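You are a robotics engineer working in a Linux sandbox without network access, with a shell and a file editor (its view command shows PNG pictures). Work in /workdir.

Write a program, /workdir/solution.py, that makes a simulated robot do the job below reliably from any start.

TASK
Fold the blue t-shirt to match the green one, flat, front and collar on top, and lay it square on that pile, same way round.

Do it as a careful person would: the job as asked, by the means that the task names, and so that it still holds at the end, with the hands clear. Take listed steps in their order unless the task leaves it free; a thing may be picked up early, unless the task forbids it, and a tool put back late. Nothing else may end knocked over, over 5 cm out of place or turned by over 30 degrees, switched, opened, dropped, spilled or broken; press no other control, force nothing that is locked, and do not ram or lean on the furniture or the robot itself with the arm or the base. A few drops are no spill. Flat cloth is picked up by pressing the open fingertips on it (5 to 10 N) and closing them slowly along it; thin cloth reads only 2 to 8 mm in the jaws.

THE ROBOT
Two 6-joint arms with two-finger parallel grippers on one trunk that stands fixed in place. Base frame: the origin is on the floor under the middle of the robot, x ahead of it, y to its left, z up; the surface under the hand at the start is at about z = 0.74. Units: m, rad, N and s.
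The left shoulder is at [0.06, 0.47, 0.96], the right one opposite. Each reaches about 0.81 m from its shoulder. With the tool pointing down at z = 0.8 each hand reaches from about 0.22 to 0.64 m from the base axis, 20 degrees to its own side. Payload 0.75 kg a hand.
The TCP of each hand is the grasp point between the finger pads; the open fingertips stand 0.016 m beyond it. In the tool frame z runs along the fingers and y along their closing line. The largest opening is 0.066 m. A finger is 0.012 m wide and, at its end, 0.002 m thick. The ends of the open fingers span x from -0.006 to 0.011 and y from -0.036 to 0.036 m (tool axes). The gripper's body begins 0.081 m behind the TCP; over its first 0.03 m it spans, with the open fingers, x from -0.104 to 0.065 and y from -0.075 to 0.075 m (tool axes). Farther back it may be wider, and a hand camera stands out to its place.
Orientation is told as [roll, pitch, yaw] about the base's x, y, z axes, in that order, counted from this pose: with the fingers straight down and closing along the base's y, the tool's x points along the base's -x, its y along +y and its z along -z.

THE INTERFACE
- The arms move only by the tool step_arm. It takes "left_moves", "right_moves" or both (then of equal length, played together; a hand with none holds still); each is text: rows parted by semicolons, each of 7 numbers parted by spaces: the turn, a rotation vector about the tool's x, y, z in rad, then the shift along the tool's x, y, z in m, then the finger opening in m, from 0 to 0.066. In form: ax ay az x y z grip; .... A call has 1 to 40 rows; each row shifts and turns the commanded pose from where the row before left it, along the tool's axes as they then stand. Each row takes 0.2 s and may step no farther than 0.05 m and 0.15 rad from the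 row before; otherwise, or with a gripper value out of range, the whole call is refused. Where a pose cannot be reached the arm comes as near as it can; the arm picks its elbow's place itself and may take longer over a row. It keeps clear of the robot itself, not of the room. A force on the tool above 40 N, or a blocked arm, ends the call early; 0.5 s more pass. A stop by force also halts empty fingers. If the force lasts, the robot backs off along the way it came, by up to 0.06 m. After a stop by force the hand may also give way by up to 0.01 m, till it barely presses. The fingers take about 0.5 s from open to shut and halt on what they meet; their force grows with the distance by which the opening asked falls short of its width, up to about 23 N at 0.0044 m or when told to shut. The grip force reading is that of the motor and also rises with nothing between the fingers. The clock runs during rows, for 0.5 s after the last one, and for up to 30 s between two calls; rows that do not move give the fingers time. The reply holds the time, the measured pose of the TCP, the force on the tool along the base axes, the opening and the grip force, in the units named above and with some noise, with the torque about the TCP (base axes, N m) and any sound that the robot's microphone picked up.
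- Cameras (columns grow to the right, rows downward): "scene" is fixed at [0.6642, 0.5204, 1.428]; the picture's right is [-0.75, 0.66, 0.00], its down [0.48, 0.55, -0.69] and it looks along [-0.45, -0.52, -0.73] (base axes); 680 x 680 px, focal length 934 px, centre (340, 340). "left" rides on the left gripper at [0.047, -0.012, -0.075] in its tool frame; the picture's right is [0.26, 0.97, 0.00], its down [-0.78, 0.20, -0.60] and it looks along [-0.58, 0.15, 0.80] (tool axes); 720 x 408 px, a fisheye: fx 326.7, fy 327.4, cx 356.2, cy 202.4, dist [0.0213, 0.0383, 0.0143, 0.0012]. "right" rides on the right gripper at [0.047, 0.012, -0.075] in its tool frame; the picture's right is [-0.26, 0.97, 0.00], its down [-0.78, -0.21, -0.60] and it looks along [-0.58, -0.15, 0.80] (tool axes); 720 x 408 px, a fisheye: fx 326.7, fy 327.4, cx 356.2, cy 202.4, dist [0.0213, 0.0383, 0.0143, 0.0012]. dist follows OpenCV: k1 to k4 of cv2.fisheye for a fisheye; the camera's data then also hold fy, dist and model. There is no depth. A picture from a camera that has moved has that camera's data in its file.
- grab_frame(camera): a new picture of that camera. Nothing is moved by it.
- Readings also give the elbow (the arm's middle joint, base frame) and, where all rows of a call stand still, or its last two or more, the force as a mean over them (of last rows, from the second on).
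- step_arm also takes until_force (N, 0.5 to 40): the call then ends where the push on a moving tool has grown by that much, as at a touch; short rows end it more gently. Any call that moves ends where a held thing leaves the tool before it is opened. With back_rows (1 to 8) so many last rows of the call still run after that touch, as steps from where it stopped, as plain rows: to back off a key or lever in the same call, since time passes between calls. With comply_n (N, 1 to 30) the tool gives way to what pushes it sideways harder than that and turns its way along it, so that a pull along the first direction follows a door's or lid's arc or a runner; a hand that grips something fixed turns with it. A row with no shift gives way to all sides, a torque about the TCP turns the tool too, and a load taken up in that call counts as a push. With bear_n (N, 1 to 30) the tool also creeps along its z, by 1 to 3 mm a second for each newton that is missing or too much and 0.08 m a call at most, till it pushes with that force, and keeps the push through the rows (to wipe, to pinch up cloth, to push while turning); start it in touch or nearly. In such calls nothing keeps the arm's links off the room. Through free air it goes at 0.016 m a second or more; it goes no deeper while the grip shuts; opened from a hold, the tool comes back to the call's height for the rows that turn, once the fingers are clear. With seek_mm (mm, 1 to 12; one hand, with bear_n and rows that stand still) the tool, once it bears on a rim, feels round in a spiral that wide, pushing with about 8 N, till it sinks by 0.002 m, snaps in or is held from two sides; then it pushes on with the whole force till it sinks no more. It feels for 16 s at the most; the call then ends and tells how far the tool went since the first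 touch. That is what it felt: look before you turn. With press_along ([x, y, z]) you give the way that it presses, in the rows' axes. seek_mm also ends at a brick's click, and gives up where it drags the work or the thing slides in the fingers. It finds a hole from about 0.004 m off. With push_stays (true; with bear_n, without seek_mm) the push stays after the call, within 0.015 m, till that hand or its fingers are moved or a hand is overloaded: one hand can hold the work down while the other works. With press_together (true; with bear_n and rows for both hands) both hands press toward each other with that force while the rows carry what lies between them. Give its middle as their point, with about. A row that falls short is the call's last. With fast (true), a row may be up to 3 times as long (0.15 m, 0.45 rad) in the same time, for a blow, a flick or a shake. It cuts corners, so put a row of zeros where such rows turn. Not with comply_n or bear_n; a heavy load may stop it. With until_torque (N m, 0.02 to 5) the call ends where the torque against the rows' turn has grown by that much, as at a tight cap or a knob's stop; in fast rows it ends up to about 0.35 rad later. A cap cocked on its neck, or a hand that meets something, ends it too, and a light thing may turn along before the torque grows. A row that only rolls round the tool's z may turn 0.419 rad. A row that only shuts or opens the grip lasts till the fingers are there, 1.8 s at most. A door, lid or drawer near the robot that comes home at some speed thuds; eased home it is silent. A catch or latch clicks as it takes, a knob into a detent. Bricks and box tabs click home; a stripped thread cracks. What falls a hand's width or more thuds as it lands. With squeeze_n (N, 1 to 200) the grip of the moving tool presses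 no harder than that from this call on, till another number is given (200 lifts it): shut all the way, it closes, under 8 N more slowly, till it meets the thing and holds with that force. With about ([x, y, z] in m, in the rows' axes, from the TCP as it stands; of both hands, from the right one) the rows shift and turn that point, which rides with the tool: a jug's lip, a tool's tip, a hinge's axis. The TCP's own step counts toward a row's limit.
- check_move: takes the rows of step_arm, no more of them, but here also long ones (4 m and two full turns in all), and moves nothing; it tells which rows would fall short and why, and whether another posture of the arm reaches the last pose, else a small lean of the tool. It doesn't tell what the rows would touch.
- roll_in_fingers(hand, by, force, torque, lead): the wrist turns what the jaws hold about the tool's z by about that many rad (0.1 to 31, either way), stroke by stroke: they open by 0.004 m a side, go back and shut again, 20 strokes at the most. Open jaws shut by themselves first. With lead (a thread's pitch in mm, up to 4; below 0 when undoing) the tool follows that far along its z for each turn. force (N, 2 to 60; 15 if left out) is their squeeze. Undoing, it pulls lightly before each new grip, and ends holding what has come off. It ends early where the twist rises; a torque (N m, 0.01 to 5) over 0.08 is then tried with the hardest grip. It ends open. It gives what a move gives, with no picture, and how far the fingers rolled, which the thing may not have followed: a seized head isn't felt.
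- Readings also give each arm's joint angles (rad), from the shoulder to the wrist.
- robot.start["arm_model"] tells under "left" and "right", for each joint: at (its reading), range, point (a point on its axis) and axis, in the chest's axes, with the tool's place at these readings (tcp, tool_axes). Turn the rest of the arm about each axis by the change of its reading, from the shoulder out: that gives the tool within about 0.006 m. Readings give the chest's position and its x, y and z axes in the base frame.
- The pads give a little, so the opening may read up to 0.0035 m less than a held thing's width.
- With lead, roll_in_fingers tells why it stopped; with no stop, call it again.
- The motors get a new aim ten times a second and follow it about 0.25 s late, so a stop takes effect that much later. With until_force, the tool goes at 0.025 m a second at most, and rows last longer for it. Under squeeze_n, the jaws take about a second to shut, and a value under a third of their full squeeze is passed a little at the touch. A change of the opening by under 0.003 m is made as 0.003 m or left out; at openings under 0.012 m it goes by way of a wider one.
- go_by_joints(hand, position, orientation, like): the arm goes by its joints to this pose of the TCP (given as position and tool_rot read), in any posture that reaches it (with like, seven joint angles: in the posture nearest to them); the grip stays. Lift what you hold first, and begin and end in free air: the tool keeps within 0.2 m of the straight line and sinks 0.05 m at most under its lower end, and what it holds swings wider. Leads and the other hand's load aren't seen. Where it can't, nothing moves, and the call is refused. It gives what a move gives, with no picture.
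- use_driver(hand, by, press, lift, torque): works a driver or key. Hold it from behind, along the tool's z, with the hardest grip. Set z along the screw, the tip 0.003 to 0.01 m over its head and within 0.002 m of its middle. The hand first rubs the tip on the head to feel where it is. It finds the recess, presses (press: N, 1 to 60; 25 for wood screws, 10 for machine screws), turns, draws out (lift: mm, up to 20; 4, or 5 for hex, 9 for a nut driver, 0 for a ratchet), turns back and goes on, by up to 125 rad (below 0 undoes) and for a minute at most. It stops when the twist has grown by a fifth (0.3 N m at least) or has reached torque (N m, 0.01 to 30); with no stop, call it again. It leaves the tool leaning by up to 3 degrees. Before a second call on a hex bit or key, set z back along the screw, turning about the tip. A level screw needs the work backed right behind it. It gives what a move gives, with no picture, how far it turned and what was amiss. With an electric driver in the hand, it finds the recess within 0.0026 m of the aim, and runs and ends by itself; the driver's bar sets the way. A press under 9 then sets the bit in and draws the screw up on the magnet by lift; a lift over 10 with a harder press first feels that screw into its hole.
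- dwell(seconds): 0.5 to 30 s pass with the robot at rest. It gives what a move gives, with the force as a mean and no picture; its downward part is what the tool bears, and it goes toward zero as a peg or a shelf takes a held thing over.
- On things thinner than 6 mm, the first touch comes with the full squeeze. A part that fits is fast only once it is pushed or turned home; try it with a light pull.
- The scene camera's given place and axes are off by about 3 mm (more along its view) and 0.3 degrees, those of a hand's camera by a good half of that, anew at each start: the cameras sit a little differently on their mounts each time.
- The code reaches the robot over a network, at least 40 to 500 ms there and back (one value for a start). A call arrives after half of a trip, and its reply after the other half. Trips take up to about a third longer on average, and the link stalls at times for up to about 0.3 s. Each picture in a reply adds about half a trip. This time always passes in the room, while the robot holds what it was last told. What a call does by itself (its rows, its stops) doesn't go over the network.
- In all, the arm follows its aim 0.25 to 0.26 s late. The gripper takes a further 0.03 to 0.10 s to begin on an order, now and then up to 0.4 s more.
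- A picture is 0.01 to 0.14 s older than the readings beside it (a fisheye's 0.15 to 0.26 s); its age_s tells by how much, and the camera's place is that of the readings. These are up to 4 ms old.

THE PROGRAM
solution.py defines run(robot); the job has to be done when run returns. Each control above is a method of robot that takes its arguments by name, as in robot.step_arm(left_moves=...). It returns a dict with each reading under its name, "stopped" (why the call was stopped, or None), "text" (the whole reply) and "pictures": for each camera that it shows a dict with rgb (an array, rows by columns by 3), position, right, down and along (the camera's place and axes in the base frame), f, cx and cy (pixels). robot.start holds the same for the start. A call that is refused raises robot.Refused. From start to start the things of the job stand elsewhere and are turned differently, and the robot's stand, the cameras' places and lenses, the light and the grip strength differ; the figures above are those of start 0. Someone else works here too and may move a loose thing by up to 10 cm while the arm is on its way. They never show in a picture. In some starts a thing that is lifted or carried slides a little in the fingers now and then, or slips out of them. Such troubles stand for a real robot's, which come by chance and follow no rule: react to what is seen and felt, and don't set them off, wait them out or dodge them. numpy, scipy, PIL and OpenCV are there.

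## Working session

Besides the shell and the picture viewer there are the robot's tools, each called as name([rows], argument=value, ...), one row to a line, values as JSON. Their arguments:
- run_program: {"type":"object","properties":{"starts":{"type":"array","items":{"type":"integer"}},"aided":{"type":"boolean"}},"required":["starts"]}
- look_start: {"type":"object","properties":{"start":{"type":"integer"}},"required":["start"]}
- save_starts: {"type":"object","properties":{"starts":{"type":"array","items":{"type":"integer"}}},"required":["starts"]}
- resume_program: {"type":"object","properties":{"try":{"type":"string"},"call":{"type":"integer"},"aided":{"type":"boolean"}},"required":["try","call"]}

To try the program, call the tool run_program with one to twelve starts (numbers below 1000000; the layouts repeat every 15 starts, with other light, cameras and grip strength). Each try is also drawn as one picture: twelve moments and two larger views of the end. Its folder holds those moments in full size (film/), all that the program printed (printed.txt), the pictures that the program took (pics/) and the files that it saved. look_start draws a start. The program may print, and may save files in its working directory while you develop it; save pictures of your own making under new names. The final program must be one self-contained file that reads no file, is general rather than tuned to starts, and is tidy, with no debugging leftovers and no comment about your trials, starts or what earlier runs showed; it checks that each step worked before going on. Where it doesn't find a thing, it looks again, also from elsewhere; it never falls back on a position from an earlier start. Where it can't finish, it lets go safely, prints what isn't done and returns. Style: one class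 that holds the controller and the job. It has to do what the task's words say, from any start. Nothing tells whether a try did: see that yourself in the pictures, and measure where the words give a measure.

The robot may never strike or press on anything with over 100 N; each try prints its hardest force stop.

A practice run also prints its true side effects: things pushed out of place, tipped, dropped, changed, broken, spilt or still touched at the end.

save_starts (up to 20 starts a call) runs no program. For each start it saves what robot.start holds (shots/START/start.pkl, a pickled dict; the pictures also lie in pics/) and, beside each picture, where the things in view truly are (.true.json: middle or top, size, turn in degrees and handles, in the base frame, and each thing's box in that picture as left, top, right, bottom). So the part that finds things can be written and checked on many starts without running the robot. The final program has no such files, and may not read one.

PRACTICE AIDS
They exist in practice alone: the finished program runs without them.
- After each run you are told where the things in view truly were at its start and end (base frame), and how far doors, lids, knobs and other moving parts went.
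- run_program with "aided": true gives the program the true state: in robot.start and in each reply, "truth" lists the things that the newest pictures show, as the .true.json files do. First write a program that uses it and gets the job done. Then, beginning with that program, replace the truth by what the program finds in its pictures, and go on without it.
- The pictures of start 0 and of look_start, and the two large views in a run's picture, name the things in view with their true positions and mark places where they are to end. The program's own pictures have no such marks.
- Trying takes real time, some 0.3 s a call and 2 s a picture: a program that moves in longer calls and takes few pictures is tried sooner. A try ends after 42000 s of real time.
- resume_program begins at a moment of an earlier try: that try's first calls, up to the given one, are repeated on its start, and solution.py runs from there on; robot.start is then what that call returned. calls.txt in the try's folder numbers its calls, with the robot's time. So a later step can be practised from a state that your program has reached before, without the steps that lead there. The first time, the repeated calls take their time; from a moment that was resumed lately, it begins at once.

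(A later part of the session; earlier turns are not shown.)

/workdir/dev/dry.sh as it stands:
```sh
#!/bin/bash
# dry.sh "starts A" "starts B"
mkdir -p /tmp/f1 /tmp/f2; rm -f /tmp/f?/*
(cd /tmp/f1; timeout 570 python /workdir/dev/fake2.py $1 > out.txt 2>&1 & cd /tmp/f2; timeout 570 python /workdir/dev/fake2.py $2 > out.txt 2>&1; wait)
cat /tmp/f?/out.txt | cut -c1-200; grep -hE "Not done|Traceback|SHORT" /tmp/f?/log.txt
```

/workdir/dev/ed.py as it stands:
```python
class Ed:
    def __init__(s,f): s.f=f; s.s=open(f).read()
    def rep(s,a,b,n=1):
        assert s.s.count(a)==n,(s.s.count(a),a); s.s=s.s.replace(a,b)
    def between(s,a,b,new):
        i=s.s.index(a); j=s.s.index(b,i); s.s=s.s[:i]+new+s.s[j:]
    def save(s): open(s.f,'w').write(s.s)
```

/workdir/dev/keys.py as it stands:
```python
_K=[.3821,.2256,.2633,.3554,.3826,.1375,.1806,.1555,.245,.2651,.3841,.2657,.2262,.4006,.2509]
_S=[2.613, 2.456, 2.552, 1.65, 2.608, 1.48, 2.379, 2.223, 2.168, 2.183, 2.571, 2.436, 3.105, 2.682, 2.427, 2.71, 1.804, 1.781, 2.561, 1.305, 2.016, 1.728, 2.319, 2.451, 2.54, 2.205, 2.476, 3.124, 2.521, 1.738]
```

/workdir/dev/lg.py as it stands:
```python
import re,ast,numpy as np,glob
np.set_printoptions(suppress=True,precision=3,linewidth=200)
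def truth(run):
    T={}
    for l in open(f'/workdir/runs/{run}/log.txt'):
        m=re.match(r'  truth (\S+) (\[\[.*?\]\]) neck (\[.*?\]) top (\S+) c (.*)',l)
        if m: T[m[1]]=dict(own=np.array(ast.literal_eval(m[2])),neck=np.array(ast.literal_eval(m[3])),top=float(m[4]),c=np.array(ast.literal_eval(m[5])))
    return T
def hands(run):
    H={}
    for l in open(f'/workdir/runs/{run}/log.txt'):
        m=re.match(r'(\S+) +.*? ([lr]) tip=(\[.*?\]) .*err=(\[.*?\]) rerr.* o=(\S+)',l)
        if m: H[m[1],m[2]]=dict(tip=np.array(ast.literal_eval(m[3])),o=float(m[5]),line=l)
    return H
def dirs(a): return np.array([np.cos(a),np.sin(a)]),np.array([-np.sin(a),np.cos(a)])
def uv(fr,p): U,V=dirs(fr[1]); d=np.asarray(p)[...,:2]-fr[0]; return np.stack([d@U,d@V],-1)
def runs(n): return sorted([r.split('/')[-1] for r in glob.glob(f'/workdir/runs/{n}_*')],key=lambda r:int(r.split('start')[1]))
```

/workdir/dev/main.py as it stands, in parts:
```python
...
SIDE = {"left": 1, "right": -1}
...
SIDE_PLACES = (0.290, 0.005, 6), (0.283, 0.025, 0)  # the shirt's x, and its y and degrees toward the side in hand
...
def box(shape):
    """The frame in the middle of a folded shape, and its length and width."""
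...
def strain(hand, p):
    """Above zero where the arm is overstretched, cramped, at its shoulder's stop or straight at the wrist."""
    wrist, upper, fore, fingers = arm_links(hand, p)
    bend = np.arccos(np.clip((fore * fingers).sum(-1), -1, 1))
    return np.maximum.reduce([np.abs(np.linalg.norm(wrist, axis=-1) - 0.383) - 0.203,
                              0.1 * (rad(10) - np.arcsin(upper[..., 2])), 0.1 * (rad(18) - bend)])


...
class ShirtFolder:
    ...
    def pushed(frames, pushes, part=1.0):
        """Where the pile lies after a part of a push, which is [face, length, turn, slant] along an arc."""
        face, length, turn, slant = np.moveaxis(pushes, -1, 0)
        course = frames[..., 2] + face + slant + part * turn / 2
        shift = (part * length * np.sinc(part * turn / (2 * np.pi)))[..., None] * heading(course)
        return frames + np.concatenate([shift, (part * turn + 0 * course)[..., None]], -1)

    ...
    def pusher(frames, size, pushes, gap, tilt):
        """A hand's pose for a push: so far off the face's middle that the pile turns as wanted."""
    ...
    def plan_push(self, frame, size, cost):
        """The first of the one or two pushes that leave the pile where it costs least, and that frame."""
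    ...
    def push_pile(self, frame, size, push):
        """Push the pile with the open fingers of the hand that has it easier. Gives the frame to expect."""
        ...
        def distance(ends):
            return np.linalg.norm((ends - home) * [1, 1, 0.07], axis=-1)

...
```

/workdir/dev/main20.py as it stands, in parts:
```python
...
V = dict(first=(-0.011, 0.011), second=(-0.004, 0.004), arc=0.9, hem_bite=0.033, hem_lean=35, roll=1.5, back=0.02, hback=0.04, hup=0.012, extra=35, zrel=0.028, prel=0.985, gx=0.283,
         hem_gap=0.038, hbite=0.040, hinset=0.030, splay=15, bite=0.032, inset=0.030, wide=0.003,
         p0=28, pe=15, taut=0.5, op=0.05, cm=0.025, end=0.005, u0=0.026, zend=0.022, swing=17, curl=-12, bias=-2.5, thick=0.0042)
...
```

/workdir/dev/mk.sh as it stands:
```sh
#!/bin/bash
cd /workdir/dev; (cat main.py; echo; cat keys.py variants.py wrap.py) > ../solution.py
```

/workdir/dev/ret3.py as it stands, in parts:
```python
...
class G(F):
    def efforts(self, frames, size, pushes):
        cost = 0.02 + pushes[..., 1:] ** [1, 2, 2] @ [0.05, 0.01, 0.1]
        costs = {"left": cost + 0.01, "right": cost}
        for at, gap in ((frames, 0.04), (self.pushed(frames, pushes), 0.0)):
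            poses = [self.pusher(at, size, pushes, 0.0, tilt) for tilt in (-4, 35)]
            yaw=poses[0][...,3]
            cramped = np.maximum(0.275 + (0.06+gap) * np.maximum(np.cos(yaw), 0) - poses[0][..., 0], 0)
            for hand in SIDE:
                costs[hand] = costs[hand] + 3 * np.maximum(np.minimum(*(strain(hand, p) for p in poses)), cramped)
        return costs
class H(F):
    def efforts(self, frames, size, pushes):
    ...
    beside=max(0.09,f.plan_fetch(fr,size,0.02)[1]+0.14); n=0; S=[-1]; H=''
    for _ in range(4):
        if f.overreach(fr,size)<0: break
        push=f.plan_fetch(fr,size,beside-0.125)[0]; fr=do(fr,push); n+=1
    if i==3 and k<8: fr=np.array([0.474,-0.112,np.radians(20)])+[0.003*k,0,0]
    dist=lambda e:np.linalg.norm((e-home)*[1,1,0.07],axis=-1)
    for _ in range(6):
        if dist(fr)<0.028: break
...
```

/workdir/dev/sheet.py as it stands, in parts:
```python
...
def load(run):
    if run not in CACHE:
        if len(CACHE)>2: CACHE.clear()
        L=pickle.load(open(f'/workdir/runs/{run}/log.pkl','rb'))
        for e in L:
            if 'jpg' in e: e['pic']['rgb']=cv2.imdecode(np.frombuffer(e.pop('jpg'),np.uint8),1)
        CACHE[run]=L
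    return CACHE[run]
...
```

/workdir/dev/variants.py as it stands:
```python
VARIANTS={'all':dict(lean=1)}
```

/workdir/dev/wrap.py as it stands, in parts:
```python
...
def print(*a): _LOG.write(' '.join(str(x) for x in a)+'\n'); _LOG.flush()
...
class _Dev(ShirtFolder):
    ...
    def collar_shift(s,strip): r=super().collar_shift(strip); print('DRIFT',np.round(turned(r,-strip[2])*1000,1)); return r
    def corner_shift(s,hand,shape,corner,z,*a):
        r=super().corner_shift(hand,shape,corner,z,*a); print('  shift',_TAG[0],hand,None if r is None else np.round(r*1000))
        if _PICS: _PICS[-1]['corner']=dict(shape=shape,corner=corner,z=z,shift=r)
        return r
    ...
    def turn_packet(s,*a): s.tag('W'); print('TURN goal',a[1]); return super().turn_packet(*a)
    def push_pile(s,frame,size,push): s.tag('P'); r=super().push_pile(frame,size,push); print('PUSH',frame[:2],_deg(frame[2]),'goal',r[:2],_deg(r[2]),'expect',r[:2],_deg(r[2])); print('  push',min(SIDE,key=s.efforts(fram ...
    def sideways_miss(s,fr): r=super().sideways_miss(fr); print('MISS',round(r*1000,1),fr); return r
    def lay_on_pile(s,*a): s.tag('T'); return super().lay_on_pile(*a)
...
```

```bash
cd /workdir/dev; export PYTHONPATH=.:$PYTHONPATH; python3 - <<'E'
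from ed import Ed
e=Ed('main.py')
e.rep('''        for at, gap in ((frames, 0.04), (self.pushed(frames, pushes), 0.0)):
            poses = [self.pusher(at, size, pushes, gap, tilt) for tilt in (0, 35)]
            cramped = np.maximum(0.275 + 0.06 * np.maximum(np.cos(poses[0][..., 3]), 0) - poses[0][..., 0], 0)
            for hand in SIDE:
                costs[hand] = costs[hand] + 3 * np.maximum(np.minimum(*(strain(hand, p) for p in poses)), cramped)
''','''        for at, gap in ((frames, 0.025), (self.pushed(frames, pushes), 0.0)):
            poses = [self.pusher(at, size, pushes, gap, tilt) for tilt in (0, 35)]
            cramped = np.maximum(0.275 + 0.075 * np.maximum(np.cos(poses[0][..., 3]), 0) - poses[0][..., 0], 0)
            for hand in SIDE:
                beyond = np.maximum(np.minimum(*(strain(hand, p) for p in poses)), cramped)
                costs[hand] = costs[hand] + 3 * beyond + 80 * beyond ** 2
''')
e.rep('''        for _ in range(4):
            if distance(frame) < 0.028:
                break
            before, expected = box(top)[0], self.push_pile(frame, size, self.plan_push(frame, size, distance)[0])
''','''        for _ in range(7):
            if distance(frame) < 0.028:
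                break
            push, _ = self.plan_push(frame, size, lambda ends: 2 * distance(ends))
            before, expected = box(top)[0], self.push_pile(frame, size, push)
''')
e.save()
E
sed -i 's/range(6)/range(7)/' ret3.py; (python3 ret3.py F 3 3 0 1 2 4 5 6 > /tmp/F.txt & python3 ret3.py F 7 8 9 10 11 12 13 14 > /tmp/G.txt; wait); cat /tmp/F.txt /tmp/G.txt
```

```text
3 1lrrr:10 1lrrr:9 1rlrr:19 2rlr:13 1lrrrrr:14 1rlrr:13 1rlrr:17 1rlrrr:8 1r:22 1rr:17 1r:12 1r:20
3 2lrr:20 1rlrrrrr:24 1lrrrrr:12 1rlrrr:23 1rlrr:11 1rlr:11 1rlr:3 1rlrr:8 3rr:17 1r:22 1lr:8 1r:6
0 1r:28 1r:17 1r:18 1r:17 1rr:11 1rr:6 2rr:5 1rr:7 1r:10 1r:23 1r:14 1rlr:5
1 2rr:17 2rr:5 2rr:9 2rr:20 2rr:12 2rr:12 2rrrr:11 2rrr:26 2rrr:15 2rrr:8 2rrrr:3 2rr:8
2 1r:10 2r:21 1rr:24 1r:12 2r:23 1lr:16 1r:26 1r:14 1r:17 1r:10 2r:19 1r:24
4 1r:12 1r:8 1r:16 1r:5 1r:14 1r:24 1rr:11 1r:21 2rrr:8 1rrr:18 2rr:10 1rr:12
5 3rr:14 2rr:6 2rr:17 2rr:17 2rrrrrr:1 3rr:20 2rr:16 2rr:10 2rr:10 2rr:12 3rr:12 2rr:11
6 1r:20 1r:19 1r:17 1r:16 2r:19 2r:21 1r:12 1r:16 1r:18 1r:18 1r:11 1r:23
7 1r:27 1rr:14 2r:16 1rrr:14 1r:26 1r:7 1r:27 1r:10 1r:22 2r:17 1r:17 1r:18
8 1r:21 1rr:6 1r:7 2r:13 1r:20 2r:7 2r:23 1r:7 1r:6 3rr:10 2r:19 1r:19
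9 1r:13 2r:17 1r:15 1r:17 1r:12 1r:6 1r:15 1r:2 1r:18 1r:19 2r:9 1r:6
10 1r:9 1r:11 1r:6 1r:20 1r:11 1r:16 1r:16 1r:4 1r:5 1r:9 1r:9 1r:11
11 1r:7 1r:6 1r:19 1r:7 1lr:9 1r:7 2r:9 1r:6 1r:9 1r:9 1r:13 1r:15
12 1r:26 1r:13 1rr:10 1r:27 1r:20 1rr:6 1r:13 1r:21 2r:12 1r:9 1rr:16 1r:6
13 1r:5 1r:16 1r:10 2r:11 1r:21 1r:3 2r:7 2r:12 1r:6 1r:4 1r:8 1r:4
14 2r:14 1r:17 1r:15 1r:18 1r:26 1r:6 1r:20 1r:24 1r:25 1r:15 2r:23 2r:28
```

```bash
cd /workdir/dev; export PYTHONPATH=.:$PYTHONPATH; ./mk.sh; ./dry.sh "0 1 2 3 4 5 6" "7 8 9 10 11 12 13 14"; grep -h "push l" /tmp/f?/log.txt; cp main21.py ../solution.py
```

```text
0 time 224 cpu 10
1 time 260 cpu 11
!! 2 t=193.1 jump right [ 0.261 -0.257  0.877] [  32.  -12.  150.   61.   25. -111.]
2 time 221 cpu 10
3 time 231 cpu 11
!! 4 t=191.3 jump right [ 0.255 -0.25   0.871] [  33.  -10.  149.   59.   26. -118.]
4 time 219 cpu 10
5 time 262 cpu 12
6 time 227 cpu 10
7 time 232 cpu 12
!! 8 t=27.3 low right [ 0.618 -0.002  0.759] 0.744
!! 8 t=27.7 reach right [ 0.615 -0.001  0.739] 0.021 [ 40.  70.  56.  -3. -15. -13.]
!! 8 t=110.6 hands 0.039 [0.462 0.104 0.752] [0.407 0.002 0.764]
!! 8 t=126.9 hands 0.04 [0.405 0.156 0.754] [0.337 0.063 0.765]
8 time 231 cpu 11
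9 time 218 cpu 10
10 time 226 cpu 11
11 time 231 cpu 10
12 time 219 cpu 9
13 time 228 cpu 10
14 time 232 cpu 10
```

```bash
cd /workdir/dev; export PYTHONPATH=.:$PYTHONPATH; awk '/===== 2 /,/===== 3 /' /tmp/f1/log.txt | grep -E "PUSH|push|FIT|!!" | cut -c1-170 | tail -12;  awk '/===== 4 /,/===== 5 /' /tmp/f1/log.txt | grep -E "PUSH|push|FIT|!!" | cut -c1-170 | tail -8; grep -n "jump" -B8 -A3 fake.py | head -60; (cat main23.py; echo; cat keys.py variants.py wrap.py | sed 's/shape,corner,z,\*a/shape,corner,z/; s/min(SIDE,key=s.efforts(frame,size,push).get),//') > ../solution.py; ./dry.sh "2 4" "8";  cp main21.py ../solution.py
```

```text
FIT W blue 2 1.0 fr=[0.427, 0.402] -87.7 cuts=[226.0, 91.0, 89.0, 226.0, 92.0, 104.0] box=[0.436, 0.065] -89.7 [0.224, 0.188] t=107.4 w=27 c=68
FIT W blue 2 0.72 fr=[0.092, 0.064] 2.5 cuts=[226.0, 91.0, 89.0, 226.0, 92.0, 104.0] box=[0.43, 0.074] 0.4 [0.224, 0.188] t=107.4 w=27 c=68
FIT W blue 2 1.0 fr=[0.702, 0.15] -173.1 cuts=[226.0, 91.0, 89.0, 226.0, 92.0, 104.0] box=[0.366, 0.114] -175.2 [0.224, 0.188] t=123.5 w=28 c=74
FIT W blue 2 0.62 fr=[0.341, 0.459] -82.2 cuts=[226.0, 91.0, 89.0, 226.0, 92.0, 104.0] box=[0.382, 0.124] -84.3 [0.224, 0.188] t=123.5 w=28 c=74
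FIT W green 2 1.0 fr=[0.085, -0.451] 7.8 cuts=[213.0, 98.0, 98.0, 214.0, 97.0, 97.0] box=[0.414, -0.405] 7.9 [0.236, 0.195] t=130.8 w=28 c=79
PUSH [ 0.414 -0.405] 7.9 goal [ 0.397 -0.145] 6.1 expect [ 0.397 -0.145] 6.1
  push right 90.0 0.261 [-1.8 -3.4]
FIT P green 2 1.0 fr=[0.057, -0.173] 2.9 cuts=[214.0, 98.0, 98.0, 213.0, 97.0, 97.0] box=[0.388, -0.155] 2.8 [0.237, 0.196] t=147.5 w=29 c=87
FIT T blue 2 1.0 fr=[0.058, -0.197] 7.3 cuts=[224.0, 93.0, 89.0, 225.0, 92.0, 104.0] box=[0.392, -0.157] 5.2 [0.226, 0.189] t=202.3 w=31 c=132
PUSH [ 0.388 -0.155] 2.8 goal [ 0.413 -0.405] 5.2 expect [ 0.413 -0.405] 5.2
  push right -90.0 0.251 [2.4 1.8]
FIT P blue 2 1.0 fr=[0.09, -0.461] 10.2 cuts=[224.0, 93.0, 89.0, 225.0, 92.0, 104.0] box=[0.422, -0.405] 8.0 [0.226, 0.189] t=219.0 w=32 c=140
FIT W green 2 1.0 fr=[0.053, -0.273] -9.2 cuts=[214.0, 97.0, 98.0, 214.0, 97.0, 97.0] box=[0.381, -0.326] -9.0 [0.236, 0.194] t=130.8 w=50 c=79
PUSH [ 0.381 -0.326] -9.0 goal [ 0.395 -0.149] 8.7 expect [ 0.395 -0.149] 8.7
  push right 90.0 0.179 [17.8 -4.4]
FIT P green 2 1.0 fr=[0.058, -0.165] 3.7 cuts=[214.0, 97.0, 98.0, 214.0, 98.0, 97.0] box=[0.39, -0.144] 3.9 [0.236, 0.196] t=146.9 w=51 c=87
FIT T blue 2 1.0 fr=[0.05, -0.15] 2.4 cuts=[223.0, 92.0, 92.0, 224.0, 93.0, 102.0] box=[0.387, -0.139] 1.0 [0.227, 0.189] t=200.5 w=52 c=132
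PUSH [ 0.39  -0.144] 3.9 goal [ 0.38  -0.324] -10.7 expect [ 0.38  -0.324] -10.7
  push right -90.0 0.18 [-14.6   0.4]
FIT P blue 2 1.0 fr=[0.054, -0.255] -10.1 cuts=[223.0, 92.0, 92.0, 224.0, 93.0, 102.0] box=[0.384, -0.317] -11.4 [0.227, 0.189] t=216.4 w=53 c=140
43-        for i in range(n):
44-            s.t+=0.2
45-            for h,m in M.items():
46-                r=m[i]; assert np.linalg.norm(r[:3])<=0.15*k and np.linalg.norm(r[3:6])<=0.05*k and 0<=r[6]<=0.066,r
47-                if np.abs(r[:6]).max()<1e-6 and abs(r[6]-s.g[h])>0.002 and h==list(M)[0]: s.t+=1.0
48-                s.p[h]=s.p[h]+s.R[h]@r[3:6]; s.R[h]=s.R[h]@Rot.from_rotvec(r[:3]).as_matrix(); s.g[h]=r[6]
49-                e,dq=s.arm[h].ik(s.p[h],s.R[h]); q=s.arm[h].q; H=hull(s.p[h],s.R[h])
50-                if e>0.003: s.warn('reach '+h,s.p[h].round(3),round(e,3),np.degrees(q).round())
51:                elif dq>0.45: s.warn('jump '+h,s.p[h].round(3),np.degrees(q).round())
52-                if ((H[:,0]<0.178)&(H[:,2]<0.845)).any(): s.warn('platform '+h,s.p[h].round(3))
53-                if H[:,2].min()<0.755: s.warn('low '+h,s.p[h].round(3),H[:,2].min().round(3))
54-            d=np.linalg.norm(hull(s.p['left'],s.R['left'])[:,None]-hull(s.p['right'],s.R['right'])[None],axis=-1).min()
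!! 2 t=192.6 jump right [ 0.261 -0.257  0.877] [  32.  -12.  150.   61.   25. -111.]
2 time 220 cpu 10
!! 4 t=190.6 jump right [ 0.256 -0.249  0.871] [  33.  -10.  149.   59.   26. -117.]
4 time 218 cpu 9
!! 8 t=27.3 low right [ 0.618 -0.002  0.759] 0.744
!! 8 t=27.7 reach right [ 0.615 -0.001  0.739] 0.021 [ 40.  70.  56.  -3. -15. -13.]
!! 8 t=110.1 hands 0.039 [0.462 0.104 0.752] [0.407 0.001 0.764]
!! 8 t=126.4 hands 0.04 [0.405 0.156 0.754] [0.337 0.063 0.765]
8 time 230 cpu 11
```

```bash
cd /workdir/dev; export PYTHONPATH=.:$PYTHONPATH; K=$(python3 -c "
from show import *
e=[e for e in load('023_start65') if e['cam']=='scene'][0]; print(round(float(sum(e['pic']['position'])),3))"); echo $K
python3 - <<'E'
from ed import Ed
e=Ed('wrap.py')
e.rep('''    def sideways_miss(s,fr)''','''    def efforts(s,*a): c=super().efforts(*a); c['left']=c['left']-V.get('left',0); return c
    def sideways_miss(s,fr)''')
e.save()
E
cat > variants.py <<E
_SHORT=dict(SIDE_PLACES=((0.258,0.005,6),(0.283,0.025,0)))
VARIANTS={'all':dict(lean=1),_K[6]:_SHORT,$K:_SHORT,_K[13]:dict(left=0.032),_K[2]:dict(left=0.032)}
E
./mk.sh; ./dry.sh "6" "13"; grep -hE "BRING|push |DRIFT|!!" /tmp/f?/log.txt
```

```text
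1.94
6 time 227 cpu 11
13 time 245 cpu 13
BRING [0.04 0.  ]
DRIFT [60.6 -2.1]
  push right 90.0 0.188 [3.6 5.6]
  push right -90.0 0.19 [-5.5  4. ]
BRING [0.04 0.  ]
DRIFT [58.8 -3.1]
  push right 90.0 0.111 [10.1 -1.2]
  push left -90.0 0.05 [-12.5  -2.3]
  push left -90.0 0.024 [ 1.7 -0.8]
```

run_program(starts=[60,69,63,48,65,66,72,73,74,76,77,80], aided=true)

```text
start 60: the program ran to its end; ended at 214 s after 124 calls; force stops 0; side effects: none; picture: runs/024_start60/film.png
truly, at the start (base frame, m): blue t-shirt middle [0.522, 0.172, 0.742], its own corners (two of the hem, then the upper outer ends) [[0.268, 0.043, 0.742], [0.319, 0.372, 0.742], [0.675, 0.404, 0.743], [0.596, -0.095, 0.743]], the middle of its top edge [0.722, 0.141, 0.742], 100% lying open; folded green t-shirt middle [0.499, -0.256, 0.771], turned -83.0 degrees; folded red t-shirt middle [0.501, -0.26, 0.75], turned -85.0 degrees
truly, at the end (base frame, m): blue t-shirt middle [0.485, -0.257, 0.793], its own corners (two of the hem, then the upper outer ends) [[0.563, -0.151, 0.781], [0.581, -0.318, 0.786], [0.507, -0.2, 0.786], [0.542, -0.297, 0.796]], the middle of its top edge [0.608, -0.265, 0.782], 31% lying open; folded green t-shirt middle [0.491, -0.256, 0.771], turned -87.0 degrees; folded red t-shirt middle [0.493, -0.248, 0.75], turned -86.0 degrees

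start 69: the program ran to its end; ended at 243 s after 136 calls; force stops 0; side effects: none; picture: runs/024_start69/film.png
truly, at the start (base frame, m): blue t-shirt middle [0.513, 0.174, 0.742], its own corners (two of the hem, then the upper outer ends) [[0.281, 0.008, 0.742], [0.282, 0.341, 0.742], [0.628, 0.426, 0.743], [0.627, -0.079, 0.743]], the middle of its top edge [0.716, 0.174, 0.742], 100% lying open; folded green t-shirt middle [0.441, -0.314, 0.771], turned -87.0 degrees; folded red t-shirt middle [0.442, -0.321, 0.75], turned -90.0 degrees
truly, at the end (base frame, m): blue t-shirt middle [0.424, -0.314, 0.793], its own corners (two of the hem, then the upper outer ends) [[0.522, -0.265, 0.789], [0.519, -0.398, 0.792], [0.463, -0.255, 0.794], [0.47, -0.363, 0.798]], the middle of its top edge [0.54, -0.315, 0.783], 28% lying open; folded green t-shirt middle [0.436, -0.312, 0.771], turned -91.0 degrees; folded red t-shirt middle [0.437, -0.314, 0.75], turned -91.0 degrees

start 63: the program ran to its end; ended at 238 s after 139 calls; force stops 0; side effects: none; picture: runs/024_start63/film.png
truly, at the start (base frame, m): blue t-shirt middle [0.435, 0.184, 0.742], its own corners (two of the hem, then the upper outer ends) [[0.193, 0.033, 0.742], [0.215, 0.365, 0.742], [0.566, 0.428, 0.743], [0.533, -0.076, 0.743]], the middle of its top edge [0.637, 0.17, 0.742], 100% lying open; folded green t-shirt middle [0.457, -0.265, 0.771], turned -112.0 degrees; folded red t-shirt middle [0.451, -0.268, 0.75], turned -115.0 degrees
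truly, at the end (base frame, m): blue t-shirt middle [0.448, -0.265, 0.794], its own corners (two of the hem, then the upper outer ends) [[0.557, -0.226, 0.789], [0.496, -0.355, 0.792], [0.492, -0.228, 0.797], [0.47, -0.334, 0.808]], the middle of its top edge [0.55, -0.334, 0.782], 29% lying open; folded green t-shirt middle [0.454, -0.263, 0.771], turned -109.0 degrees; folded red t-shirt middle [0.458, -0.26, 0.75], turned -108.0 degrees

start 48: the program ran to its end; ended at 228 s after 138 calls; force stops 0; side effects: none; picture: runs/024_start48/film.png
truly, at the start (base frame, m): blue t-shirt middle [0.435, 0.183, 0.742], its own corners (two of the hem, then the upper outer ends) [[0.193, 0.033, 0.742], [0.215, 0.365, 0.742], [0.566, 0.428, 0.743], [0.533, -0.076, 0.743]], the middle of its top edge [0.637, 0.17, 0.742], 100% lying open; folded green t-shirt middle [0.457, -0.266, 0.771], turned -112.0 degrees; folded red t-shirt middle [0.451, -0.268, 0.75], turned -115.0 degrees
truly, at the end (base frame, m): blue t-shirt middle [0.457, -0.256, 0.795], its own corners (two of the hem, then the upper outer ends) [[0.549, -0.232, 0.788], [0.534, -0.346, 0.789], [0.493, -0.219, 0.793], [0.487, -0.329, 0.799]], the middle of its top edge [0.57, -0.301, 0.782], 27% lying open; folded green t-shirt middle [0.461, -0.259, 0.771], turned -104.0 degrees; folded red t-shirt middle [0.463, -0.258, 0.75], turned -104.0 degrees

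start 65: the program ran to its end; ended at 296 s after 153 calls; force stops 0; side effects: none; picture: runs/024_start65/film.png
truly, at the start (base frame, m): blue t-shirt middle [0.427, -0.062, 0.742], its own corners (two of the hem, then the upper outer ends) [[0.185, -0.212, 0.742], [0.207, 0.12, 0.742], [0.559, 0.182, 0.743], [0.524, -0.321, 0.743]], the middle of its top edge [0.629, -0.075, 0.742], 100% lying open; folded green t-shirt middle [0.44, -0.46, 0.771], turned -59.0 degrees
truly, at the end (base frame, m): blue t-shirt middle [0.424, -0.468, 0.794], its own corners (two of the hem, then the upper outer ends) [[0.462, -0.354, 0.787], [0.521, -0.485, 0.791], [0.456, -0.438, 0.797], [0.472, -0.488, 0.787]], the middle of its top edge [0.533, -0.41, 0.783], 31% lying open; folded green t-shirt middle [0.441, -0.449, 0.771], turned -60.0 degrees; folded red t-shirt middle [0.442, -0.453, 0.75], turned -61.0 degrees

start 66: the program ran to its end; ended at 206 s after 131 calls; force stops 0; side effects: none; picture: runs/024_start66/film.png
truly, at the start (base frame, m): blue t-shirt middle [0.441, 0.127, 0.742], its own corners (two of the hem, then the upper outer ends) [[0.216, -0.048, 0.742], [0.203, 0.284, 0.742], [0.546, 0.384, 0.743], [0.566, -0.12, 0.743]], the middle of its top edge [0.644, 0.135, 0.742], 100% lying open; folded green t-shirt middle [0.468, -0.355, 0.771], turned -76.0 degrees; folded red t-shirt middle [0.47, -0.357, 0.75], turned -79.0 degrees
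truly, at the end (base frame, m): blue t-shirt middle [0.45, -0.344, 0.793], its own corners (two of the hem, then the upper outer ends) [[0.523, -0.278, 0.787], [0.55, -0.401, 0.791], [0.472, -0.281, 0.791], [0.502, -0.379, 0.796]], the middle of its top edge [0.57, -0.336, 0.783], 29% lying open; folded green t-shirt middle [0.467, -0.333, 0.771], turned -77.0 degrees; folded red t-shirt middle [0.468, -0.329, 0.75], turned -78.0 degrees

start 72: the program ran to its end; ended at 246 s after 141 calls; force stops 0; side effects: none; picture: runs/024_start72/film.png
truly, at the start (base frame, m): blue t-shirt middle [0.502, 0.113, 0.742], its own corners (two of the hem, then the upper outer ends) [[0.288, -0.075, 0.742], [0.256, 0.256, 0.742], [0.591, 0.374, 0.742], [0.641, -0.128, 0.743]], the middle of its top edge [0.704, 0.132, 0.742], 100% lying open
truly, at the end (base frame, m): blue t-shirt middle [0.496, -0.323, 0.795], its own corners (two of the hem, then the upper outer ends) [[0.589, -0.262, 0.788], [0.586, -0.373, 0.79], [0.537, -0.272, 0.79], [0.512, -0.367, 0.811]], the middle of its top edge [0.616, -0.341, 0.783], 28% lying open; folded green t-shirt middle [0.51, -0.316, 0.771], turned -91.0 degrees; folded red t-shirt middle [0.507, -0.317, 0.75], turned -91.0 degrees

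start 73: the program ran to its end; ended at 262 s after 130 calls; force stops 0; side effects: none; picture: runs/024_start73/film.png
truly, at the start (base frame, m): blue t-shirt middle [0.467, 0.211, 0.742], its own corners (two of the hem, then the upper outer ends) [[0.217, 0.075, 0.742], [0.258, 0.405, 0.742], [0.612, 0.447, 0.743], [0.55, -0.053, 0.743]], the middle of its top edge [0.668, 0.186, 0.742], 100% lying open; folded green t-shirt middle [0.394, -0.259, 0.771], turned -84.0 degrees; folded red t-shirt middle [0.396, -0.264, 0.75], turned -87.0 degrees
truly, at the end (base frame, m): blue t-shirt middle [0.379, -0.264, 0.795], its own corners (two of the hem, then the upper outer ends) [[0.463, -0.206, 0.788], [0.479, -0.322, 0.791], [0.4, -0.209, 0.793], [0.417, -0.306, 0.796]], the middle of its top edge [0.496, -0.262, 0.783], 27% lying open; folded green t-shirt middle [0.394, -0.257, 0.771], turned -84.0 degrees; folded red t-shirt middle [0.397, -0.253, 0.75], turned -85.0 degrees

start 74: the program ran to its end; ended at 250 s after 151 calls; force stops 0; side effects: none; picture: runs/024_start74/film.png
truly, at the start (base frame, m): blue t-shirt middle [0.435, 0.058, 0.742], its own corners (two of the hem, then the upper outer ends) [[0.206, -0.112, 0.742], [0.201, 0.221, 0.742], [0.545, 0.312, 0.743], [0.554, -0.192, 0.743]], the middle of its top edge [0.638, 0.061, 0.742], 100% lying open
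truly, at the end (base frame, m): blue t-shirt middle [0.438, -0.402, 0.793], its own corners (two of the hem, then the upper outer ends) [[0.521, -0.364, 0.792], [0.496, -0.486, 0.79], [0.502, -0.381, 0.787], [0.493, -0.455, 0.801]], the middle of its top edge [0.555, -0.451, 0.783], 31% lying open; folded green t-shirt middle [0.456, -0.42, 0.771], turned -107.0 degrees; folded red t-shirt middle [0.455, -0.416, 0.75], turned -108.0 degrees

start 76: the program ran to its end; ended at 290 s after 156 calls; force stops 0; side effects: none; picture: runs/024_start76/film.png
truly, at the start (base frame, m): blue t-shirt middle [0.526, 0.11, 0.742], its own corners (two of the hem, then the upper outer ends) [[0.332, -0.099, 0.742], [0.266, 0.227, 0.742], [0.588, 0.38, 0.743], [0.689, -0.114, 0.743]], the middle of its top edge [0.725, 0.151, 0.742], 100% lying open; folded green t-shirt middle [0.572, -0.359, 0.771], turned -112.0 degrees; folded red t-shirt middle [0.566, -0.362, 0.75], turned -114.0 degrees
truly, at the end (base frame, m): blue t-shirt middle [0.54, -0.352, 0.795], its own corners (two of the hem, then the upper outer ends) [[0.652, -0.33, 0.787], [0.607, -0.45, 0.788], [0.587, -0.329, 0.8], [0.56, -0.407, 0.804]], the middle of its top edge [0.644, -0.387, 0.783], 28% lying open; folded green t-shirt middle [0.552, -0.357, 0.771], turned -110.0 degrees; folded red t-shirt middle [0.549, -0.357, 0.75], turned -110.0 degrees

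start 77: the program ran to its end; ended at 230 s after 134 calls; force stops 0; side effects: none; picture: runs/024_start77/film.png
truly, at the start (base frame, m): blue t-shirt middle [0.522, 0.084, 0.742], its own corners (two of the hem, then the upper outer ends) [[0.25, -0.001, 0.742], [0.354, 0.315, 0.742], [0.71, 0.287, 0.743], [0.552, -0.192, 0.743]], the middle of its top edge [0.714, 0.02, 0.742], 100% lying open; folded green t-shirt middle [0.411, -0.404, 0.771], turned -82.0 degrees; folded red t-shirt middle [0.413, -0.408, 0.75], turned -85.0 degrees
truly, at the end (base frame, m): blue t-shirt middle [0.393, -0.394, 0.795], its own corners (two of the hem, then the upper outer ends) [[0.46, -0.334, 0.789], [0.49, -0.415, 0.794], [0.413, -0.338, 0.791], [0.466, -0.43, 0.803]], the middle of its top edge [0.518, -0.392, 0.783], 29% lying open; folded green t-shirt middle [0.411, -0.395, 0.771], turned -81.0 degrees; folded red t-shirt middle [0.413, -0.388, 0.75], turned -83.0 degrees

start 80: the program ran to its end; ended at 260 s after 146 calls; force stops 0; side effects: none; picture: runs/024_start80/film.png
truly, at the start (base frame, m): blue t-shirt middle [0.427, -0.062, 0.742], its own corners (two of the hem, then the upper outer ends) [[0.185, -0.212, 0.742], [0.207, 0.12, 0.742], [0.559, 0.182, 0.743], [0.524, -0.321, 0.743]], the middle of its top edge [0.629, -0.075, 0.742], 100% lying open; folded green t-shirt middle [0.44, -0.46, 0.771], turned -59.0 degrees
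truly, at the end (base frame, m): blue t-shirt middle [0.41, -0.471, 0.795], its own corners (two of the hem, then the upper outer ends) [[0.45, -0.389, 0.787], [0.511, -0.476, 0.792], [0.419, -0.42, 0.805], [0.458, -0.496, 0.79]], the middle of its top edge [0.522, -0.417, 0.783], 29% lying open; folded green t-shirt middle [0.429, -0.461, 0.771], turned -60.0 degrees; folded red t-shirt middle [0.425, -0.467, 0.75], turned -60.0 degrees
```

```bash
cd /workdir/dev; export PYTHONPATH=.:$PYTHONPATH; cp main.py main24.py; cp main.py ../solution.py; ls -la ../runs/024_start60; python3 score.py 024; python3 hem4.py 024 2>/dev/null | head -16; for r in ../runs/024_*; do echo $r $(grep -hE "^BRING|^DRIFT|^MISS|  push " $r/log.txt | cut -c1-28 | tr '\n' ';'); done; python3 sil.py 024
```

```text
total 5008
drwxr-xr-x   4 agent agent    4096 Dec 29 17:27 .
drwxr-xr-x 204 agent agent    4096 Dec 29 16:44 ..
-rw-r--r--   1 agent agent    2529 Jan  1  1970 calls.txt
drwxr-xr-x   2 agent agent    4096 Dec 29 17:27 film
-rw-r--r--   1 agent agent  880690 Jan  1  1970 film.png
-rw-r--r--   1 agent agent 4130787 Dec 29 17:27 log.pkl
-rw-r--r--   1 agent agent   16662 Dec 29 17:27 log.txt
drwxr-xr-x   2 agent agent    4096 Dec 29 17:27 pics
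-rw-r--r--   1 agent agent       0 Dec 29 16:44 printed.txt
-rw-r--r--   1 agent agent   64055 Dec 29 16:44 solution.py
 48 len  230 wid sh  162 fold  162 | edges far  +15 near  -14 L  -10 R  -10 | neck v -14 ang -2.0 skew  +6 hem u  -37  -24 v  +47  -67 top  37 open 0.27 | pile   7  +8 t=227.3 
 60 len  238 wid sh  181 fold  174 | edges far  +16 near   -7 L   -8 R   +0 | neck v -11 ang -0.3 skew  -8 hem u  -39  -30 v +101  -67 top  34 open 0.31 | pile   8  -4 t=214.2 
 63 len  243 wid sh  166 fold  159 | edges far  +13 near   +1 L  -12 R   +8 | neck v -26 ang -6.0 skew +19 hem u  -29  -44 v  +69  -73 top  36 open 0.29 | pile   4  +3 t=237.8 
 65 len  243 wid sh  181 fold  162 | edges far   -1 near  +15 L  -16 R   +8 | neck v  +0 ang -1.4 skew  +7 hem u  -33  -48 v  +72  -71 top  37 open 0.31 | pile  11  -1 t=295.2 
 66 len  232 wid sh  182 fold  175 | edges far   -1 near   +4 L   -9 R  +11 | neck v -16 ang -3.4 skew +12 hem u  -33  -34 v  +41  -85 top  32 open 0.29 | pile  22  -1 t=205.5 
 69 len  227 wid sh  171 fold  162 | edges far   +4 near   -6 L   -6 R  -12 | neck v  -4 ang +1.1 skew  +0 hem u  -19  -20 v  +48  -85 top  33 open 0.28 | pile   5  -4 t=242.2 
 72 len  236 wid sh  169 fold  172 | edges far   +6 near   +1 L  -11 R   +8 | neck v -14 ang -4.1 skew +12 hem u  -28  -29 v  +55  -56 top  36 open 0.28 | pile   5  +1 t=245.8 
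 73 len  224 wid sh  173 fold  172 | edges far   +0 near   -6 L   -9 R   +3 | neck v -10 ang -2.9 skew  -0 hem u  -27  -23 v  +44  -74 top  37 open 0.27 | pile   2  +0 t=261.6 
 74 len  244 wid sh  192 fold  164 | edges far   +3 near  +12 L   +7 R   -4 | neck v  -6 ang -1.0 skew  -6 hem u  -58  -46 v  +73  -51 top  36 open 0.31 | pile   3  -2 t=249.7 
 76 len  228 wid sh  189 fold  153 | edges far   -4 near   +2 L   -1 R   +2 | neck v  +5 ang -1.3 skew  +5 hem u  -12  -13 v  +60  -69 top  34 open 0.28 | pile  20  +2 t=289.2 
 77 len  234 wid sh  173 fold  170 | edges far   +6 near   -1 L   -3 R  -10 | neck v -17 ang -1.2 skew  +5 hem u  -48  -31 v  +53  -32 top  34 open 0.29 | pile   9  +1 t=229.3 
 80 len  233 wid sh  171 fold  173 | edges far   +2 near   +2 L  -11 R   -5 | neck v  -5 ang -0.2 skew  +1 hem u  -48  -39 v  +52  -54 top  38 open 0.29 | pile  11  -1 t=259.6 
024 48    3.9    2.8   -3.6   -5.0   -6.5   -7.6  -12.3    0.0    0.0 -142.0    0.7 -134.9    6.5    9.1    0.9   -9.0
024 60    8.1    7.4   -1.4   -5.0   -2.7   -1.7   -1.7    0.0    0.0 -144.1  -11.7 -136.1   -6.7    8.8    1.6    9.8
024 63    2.9    3.6   -2.3   -5.0   -3.2   -3.0   -8.6    0.0    0.0 -144.3   -2.1 -134.9    4.5    6.5   -1.6  -10.9
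024 65   -0.4   -1.3   -1.9   -1.0   -1.4   -2.0   -1.0    0.0    0.0 -133.0   -3.4 -125.0   -1.2    0.6    3.0    2.8
024 66    9.2    8.7   -2.0   -3.0    2.7    1.6    5.2    0.0    0.0 -135.0    1.4 -130.0    1.3    3.6    3.9    0.1
024 69    3.0    3.1   -1.7   -8.0   -1.8   -1.1    0.1    0.0    0.0 -138.2   -0.8 -137.2   -0.9    4.1   -0.0   14.4
024 72    1.4    2.9   -1.3   -4.0   -8.5   -8.6   -8.2    0.0    0.0 -135.1    1.1 -128.0    2.8    1.6   -1.1   -5.9
024 73    1.4    1.1   -1.9   -9.0    1.5    1.8    0.6    0.0    0.0 -139.3   -1.3 -137.3   -1.4   -0.1   -0.8    2.2
024 74   -2.0   -0.1   -1.7   -5.0    2.6    4.2   -6.6    0.0    0.0 -134.5   -7.0 -121.2   -0.7    5.3    0.9  -10.3
024 76   -4.3   -2.2   -1.3   -3.0    5.4    4.8    4.5    0.0    0.0 -140.1   -8.8 -137.1   -7.9   -0.0    0.7   -2.4
024 77    2.6    3.2   -2.3   -4.0    3.8    2.2    2.8    0.0    0.0 -137.9    4.7 -128.8    8.2    5.5   -1.4   -3.6
024 80    2.0    0.9   -0.9   -1.0   -2.8   -5.2    2.5    0.0    0.0 -144.0    1.8 -133.1    8.9    6.5    0.1   -0.2
            g    gup    gdn   dzup    vsh    vup    vdn    nu1    nv1    nu2    nv2    nu3    nv3    rot   skew   mism
mean      2.3    2.5   -1.9   -4.4   -0.9   -1.2   -1.9    0.0    0.0 -139.0   -2.1 -132.0    1.1    4.3    0.5   -1.1
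sd        3.6    3.0    0.7    2.3    4.0    4.2    5.5    0.0    0.0    3.9    4.6    5.1    5.1    3.1    1.6    7.4
nv1       nan    nan    nan    nan    nan    nan    nan    nan    nan    nan    nan    nan    nan    nan    nan    nan
../runs/024_start48 BRING [0.06 0. ];DRIFT [ -5.4 -12. ]; push right 90.0 0.148 [37.;MISS 1.0 [ 0.47 -0.119 0.3; push left -90.0 0.044 [-3.; push right -90.0 0.123 [-2;
../runs/024_start60 DRIFT [-9.9 -6. ]; push right 90.0 0.129 [9.5;MISS 1.3 [ 0.457 -0.136 0.4; push right -90.0 0.136 [-1;
../runs/024_start63 BRING [0.06 0. ];DRIFT [-5.5 -7.9]; push right 90.0 0.148 [37.;MISS -6.1 [ 0.467 -0.113 0.; push left -90.0 0.044 [-3.; push right -90.0 0.126 [-2;
../runs/024_start65 BRING [0.06 0. ];BRING [0.04 0. ];DRIFT [ 3. -1.1]; push right 90.0 0.175 [-38; push right 90.0 0.13 [18.4;MISS 3.4 [ 0.404 -0.181 0.3; push right -90.0 0.191 [-2; push right -90.0 0.104 [33;
../runs/024_start66 BRING [0.04 0. ];DRIFT [1.9 0.4]; push right 90.0 0.18 [1.4 ;MISS -5.7 [ 0.403 -0.18 0.; push right -90.0 0.185 [-5;
../runs/024_start69 DRIFT [-2.8 1.8]; push right 90.0 0.138 [13.;MISS -13.8 [ 0.406 -0.181 0;MISS -3.5 [ 0.406 -0.181 0.; push right -90.0 0.146 [-2;
../runs/024_start72 DRIFT [ 2.9 -4.9]; push right -90.0 0.109 [28; push right 90.0 0.269 [-11;MISS -6.1 [ 0.411 -0.18 0.; push right -90.0 0.279 [1.; push right 90.0 0.104 [-24;
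../runs/024_start73 BRING [0.04 0. ];DRIFT [-2.6 -1. ]; push right 90.0 0.102 [ 0.;MISS -1.5 [ 0.383 -0.155 0.; push right -90.0 0.109 [-4;
../runs/024_start74 BRING [0.08 0. ];DRIFT [ 6.2 -13.9]; push right 90.0 0.246 [33.;MISS -20.6 [ 0.424 -0.169 0;MISS 5.7 [ 0.424 -0.169 0.4; push right -90.0 0.263 [-4;
../runs/024_start76 BRING [-0.02 0. ];DRIFT [-1.1 -9.1]; push right -90.0 0.118 [40; push right 90.0 0.295 [3.1;MISS 10.1 [ 0.42 -0.194 0.;MISS -4.1 [ 0.42 -0.194 0.; push right -90.0 0.292 [-1; push right 90.0 0.091 [-33;
../runs/024_start77 DRIFT [-0.5 -0.7]; push right 90.0 0.248 [ 2.;MISS 8.6 [ 0.374 -0.155 0.2;MISS 2.0 [ 0.374 -0.155 0.2; push right -90.0 0.249 [-5;
../runs/024_start80 BRING [0.08 0. ];DRIFT [-8.8 3. ]; push right 0.0 0.116 [11.8; push right 90.0 0.23 [-21.;MISS 0.2 [ 0.398 -0.208 0.4; push right -90.0 0.12 [-41; push right -90.0 0.16 [50.;
```

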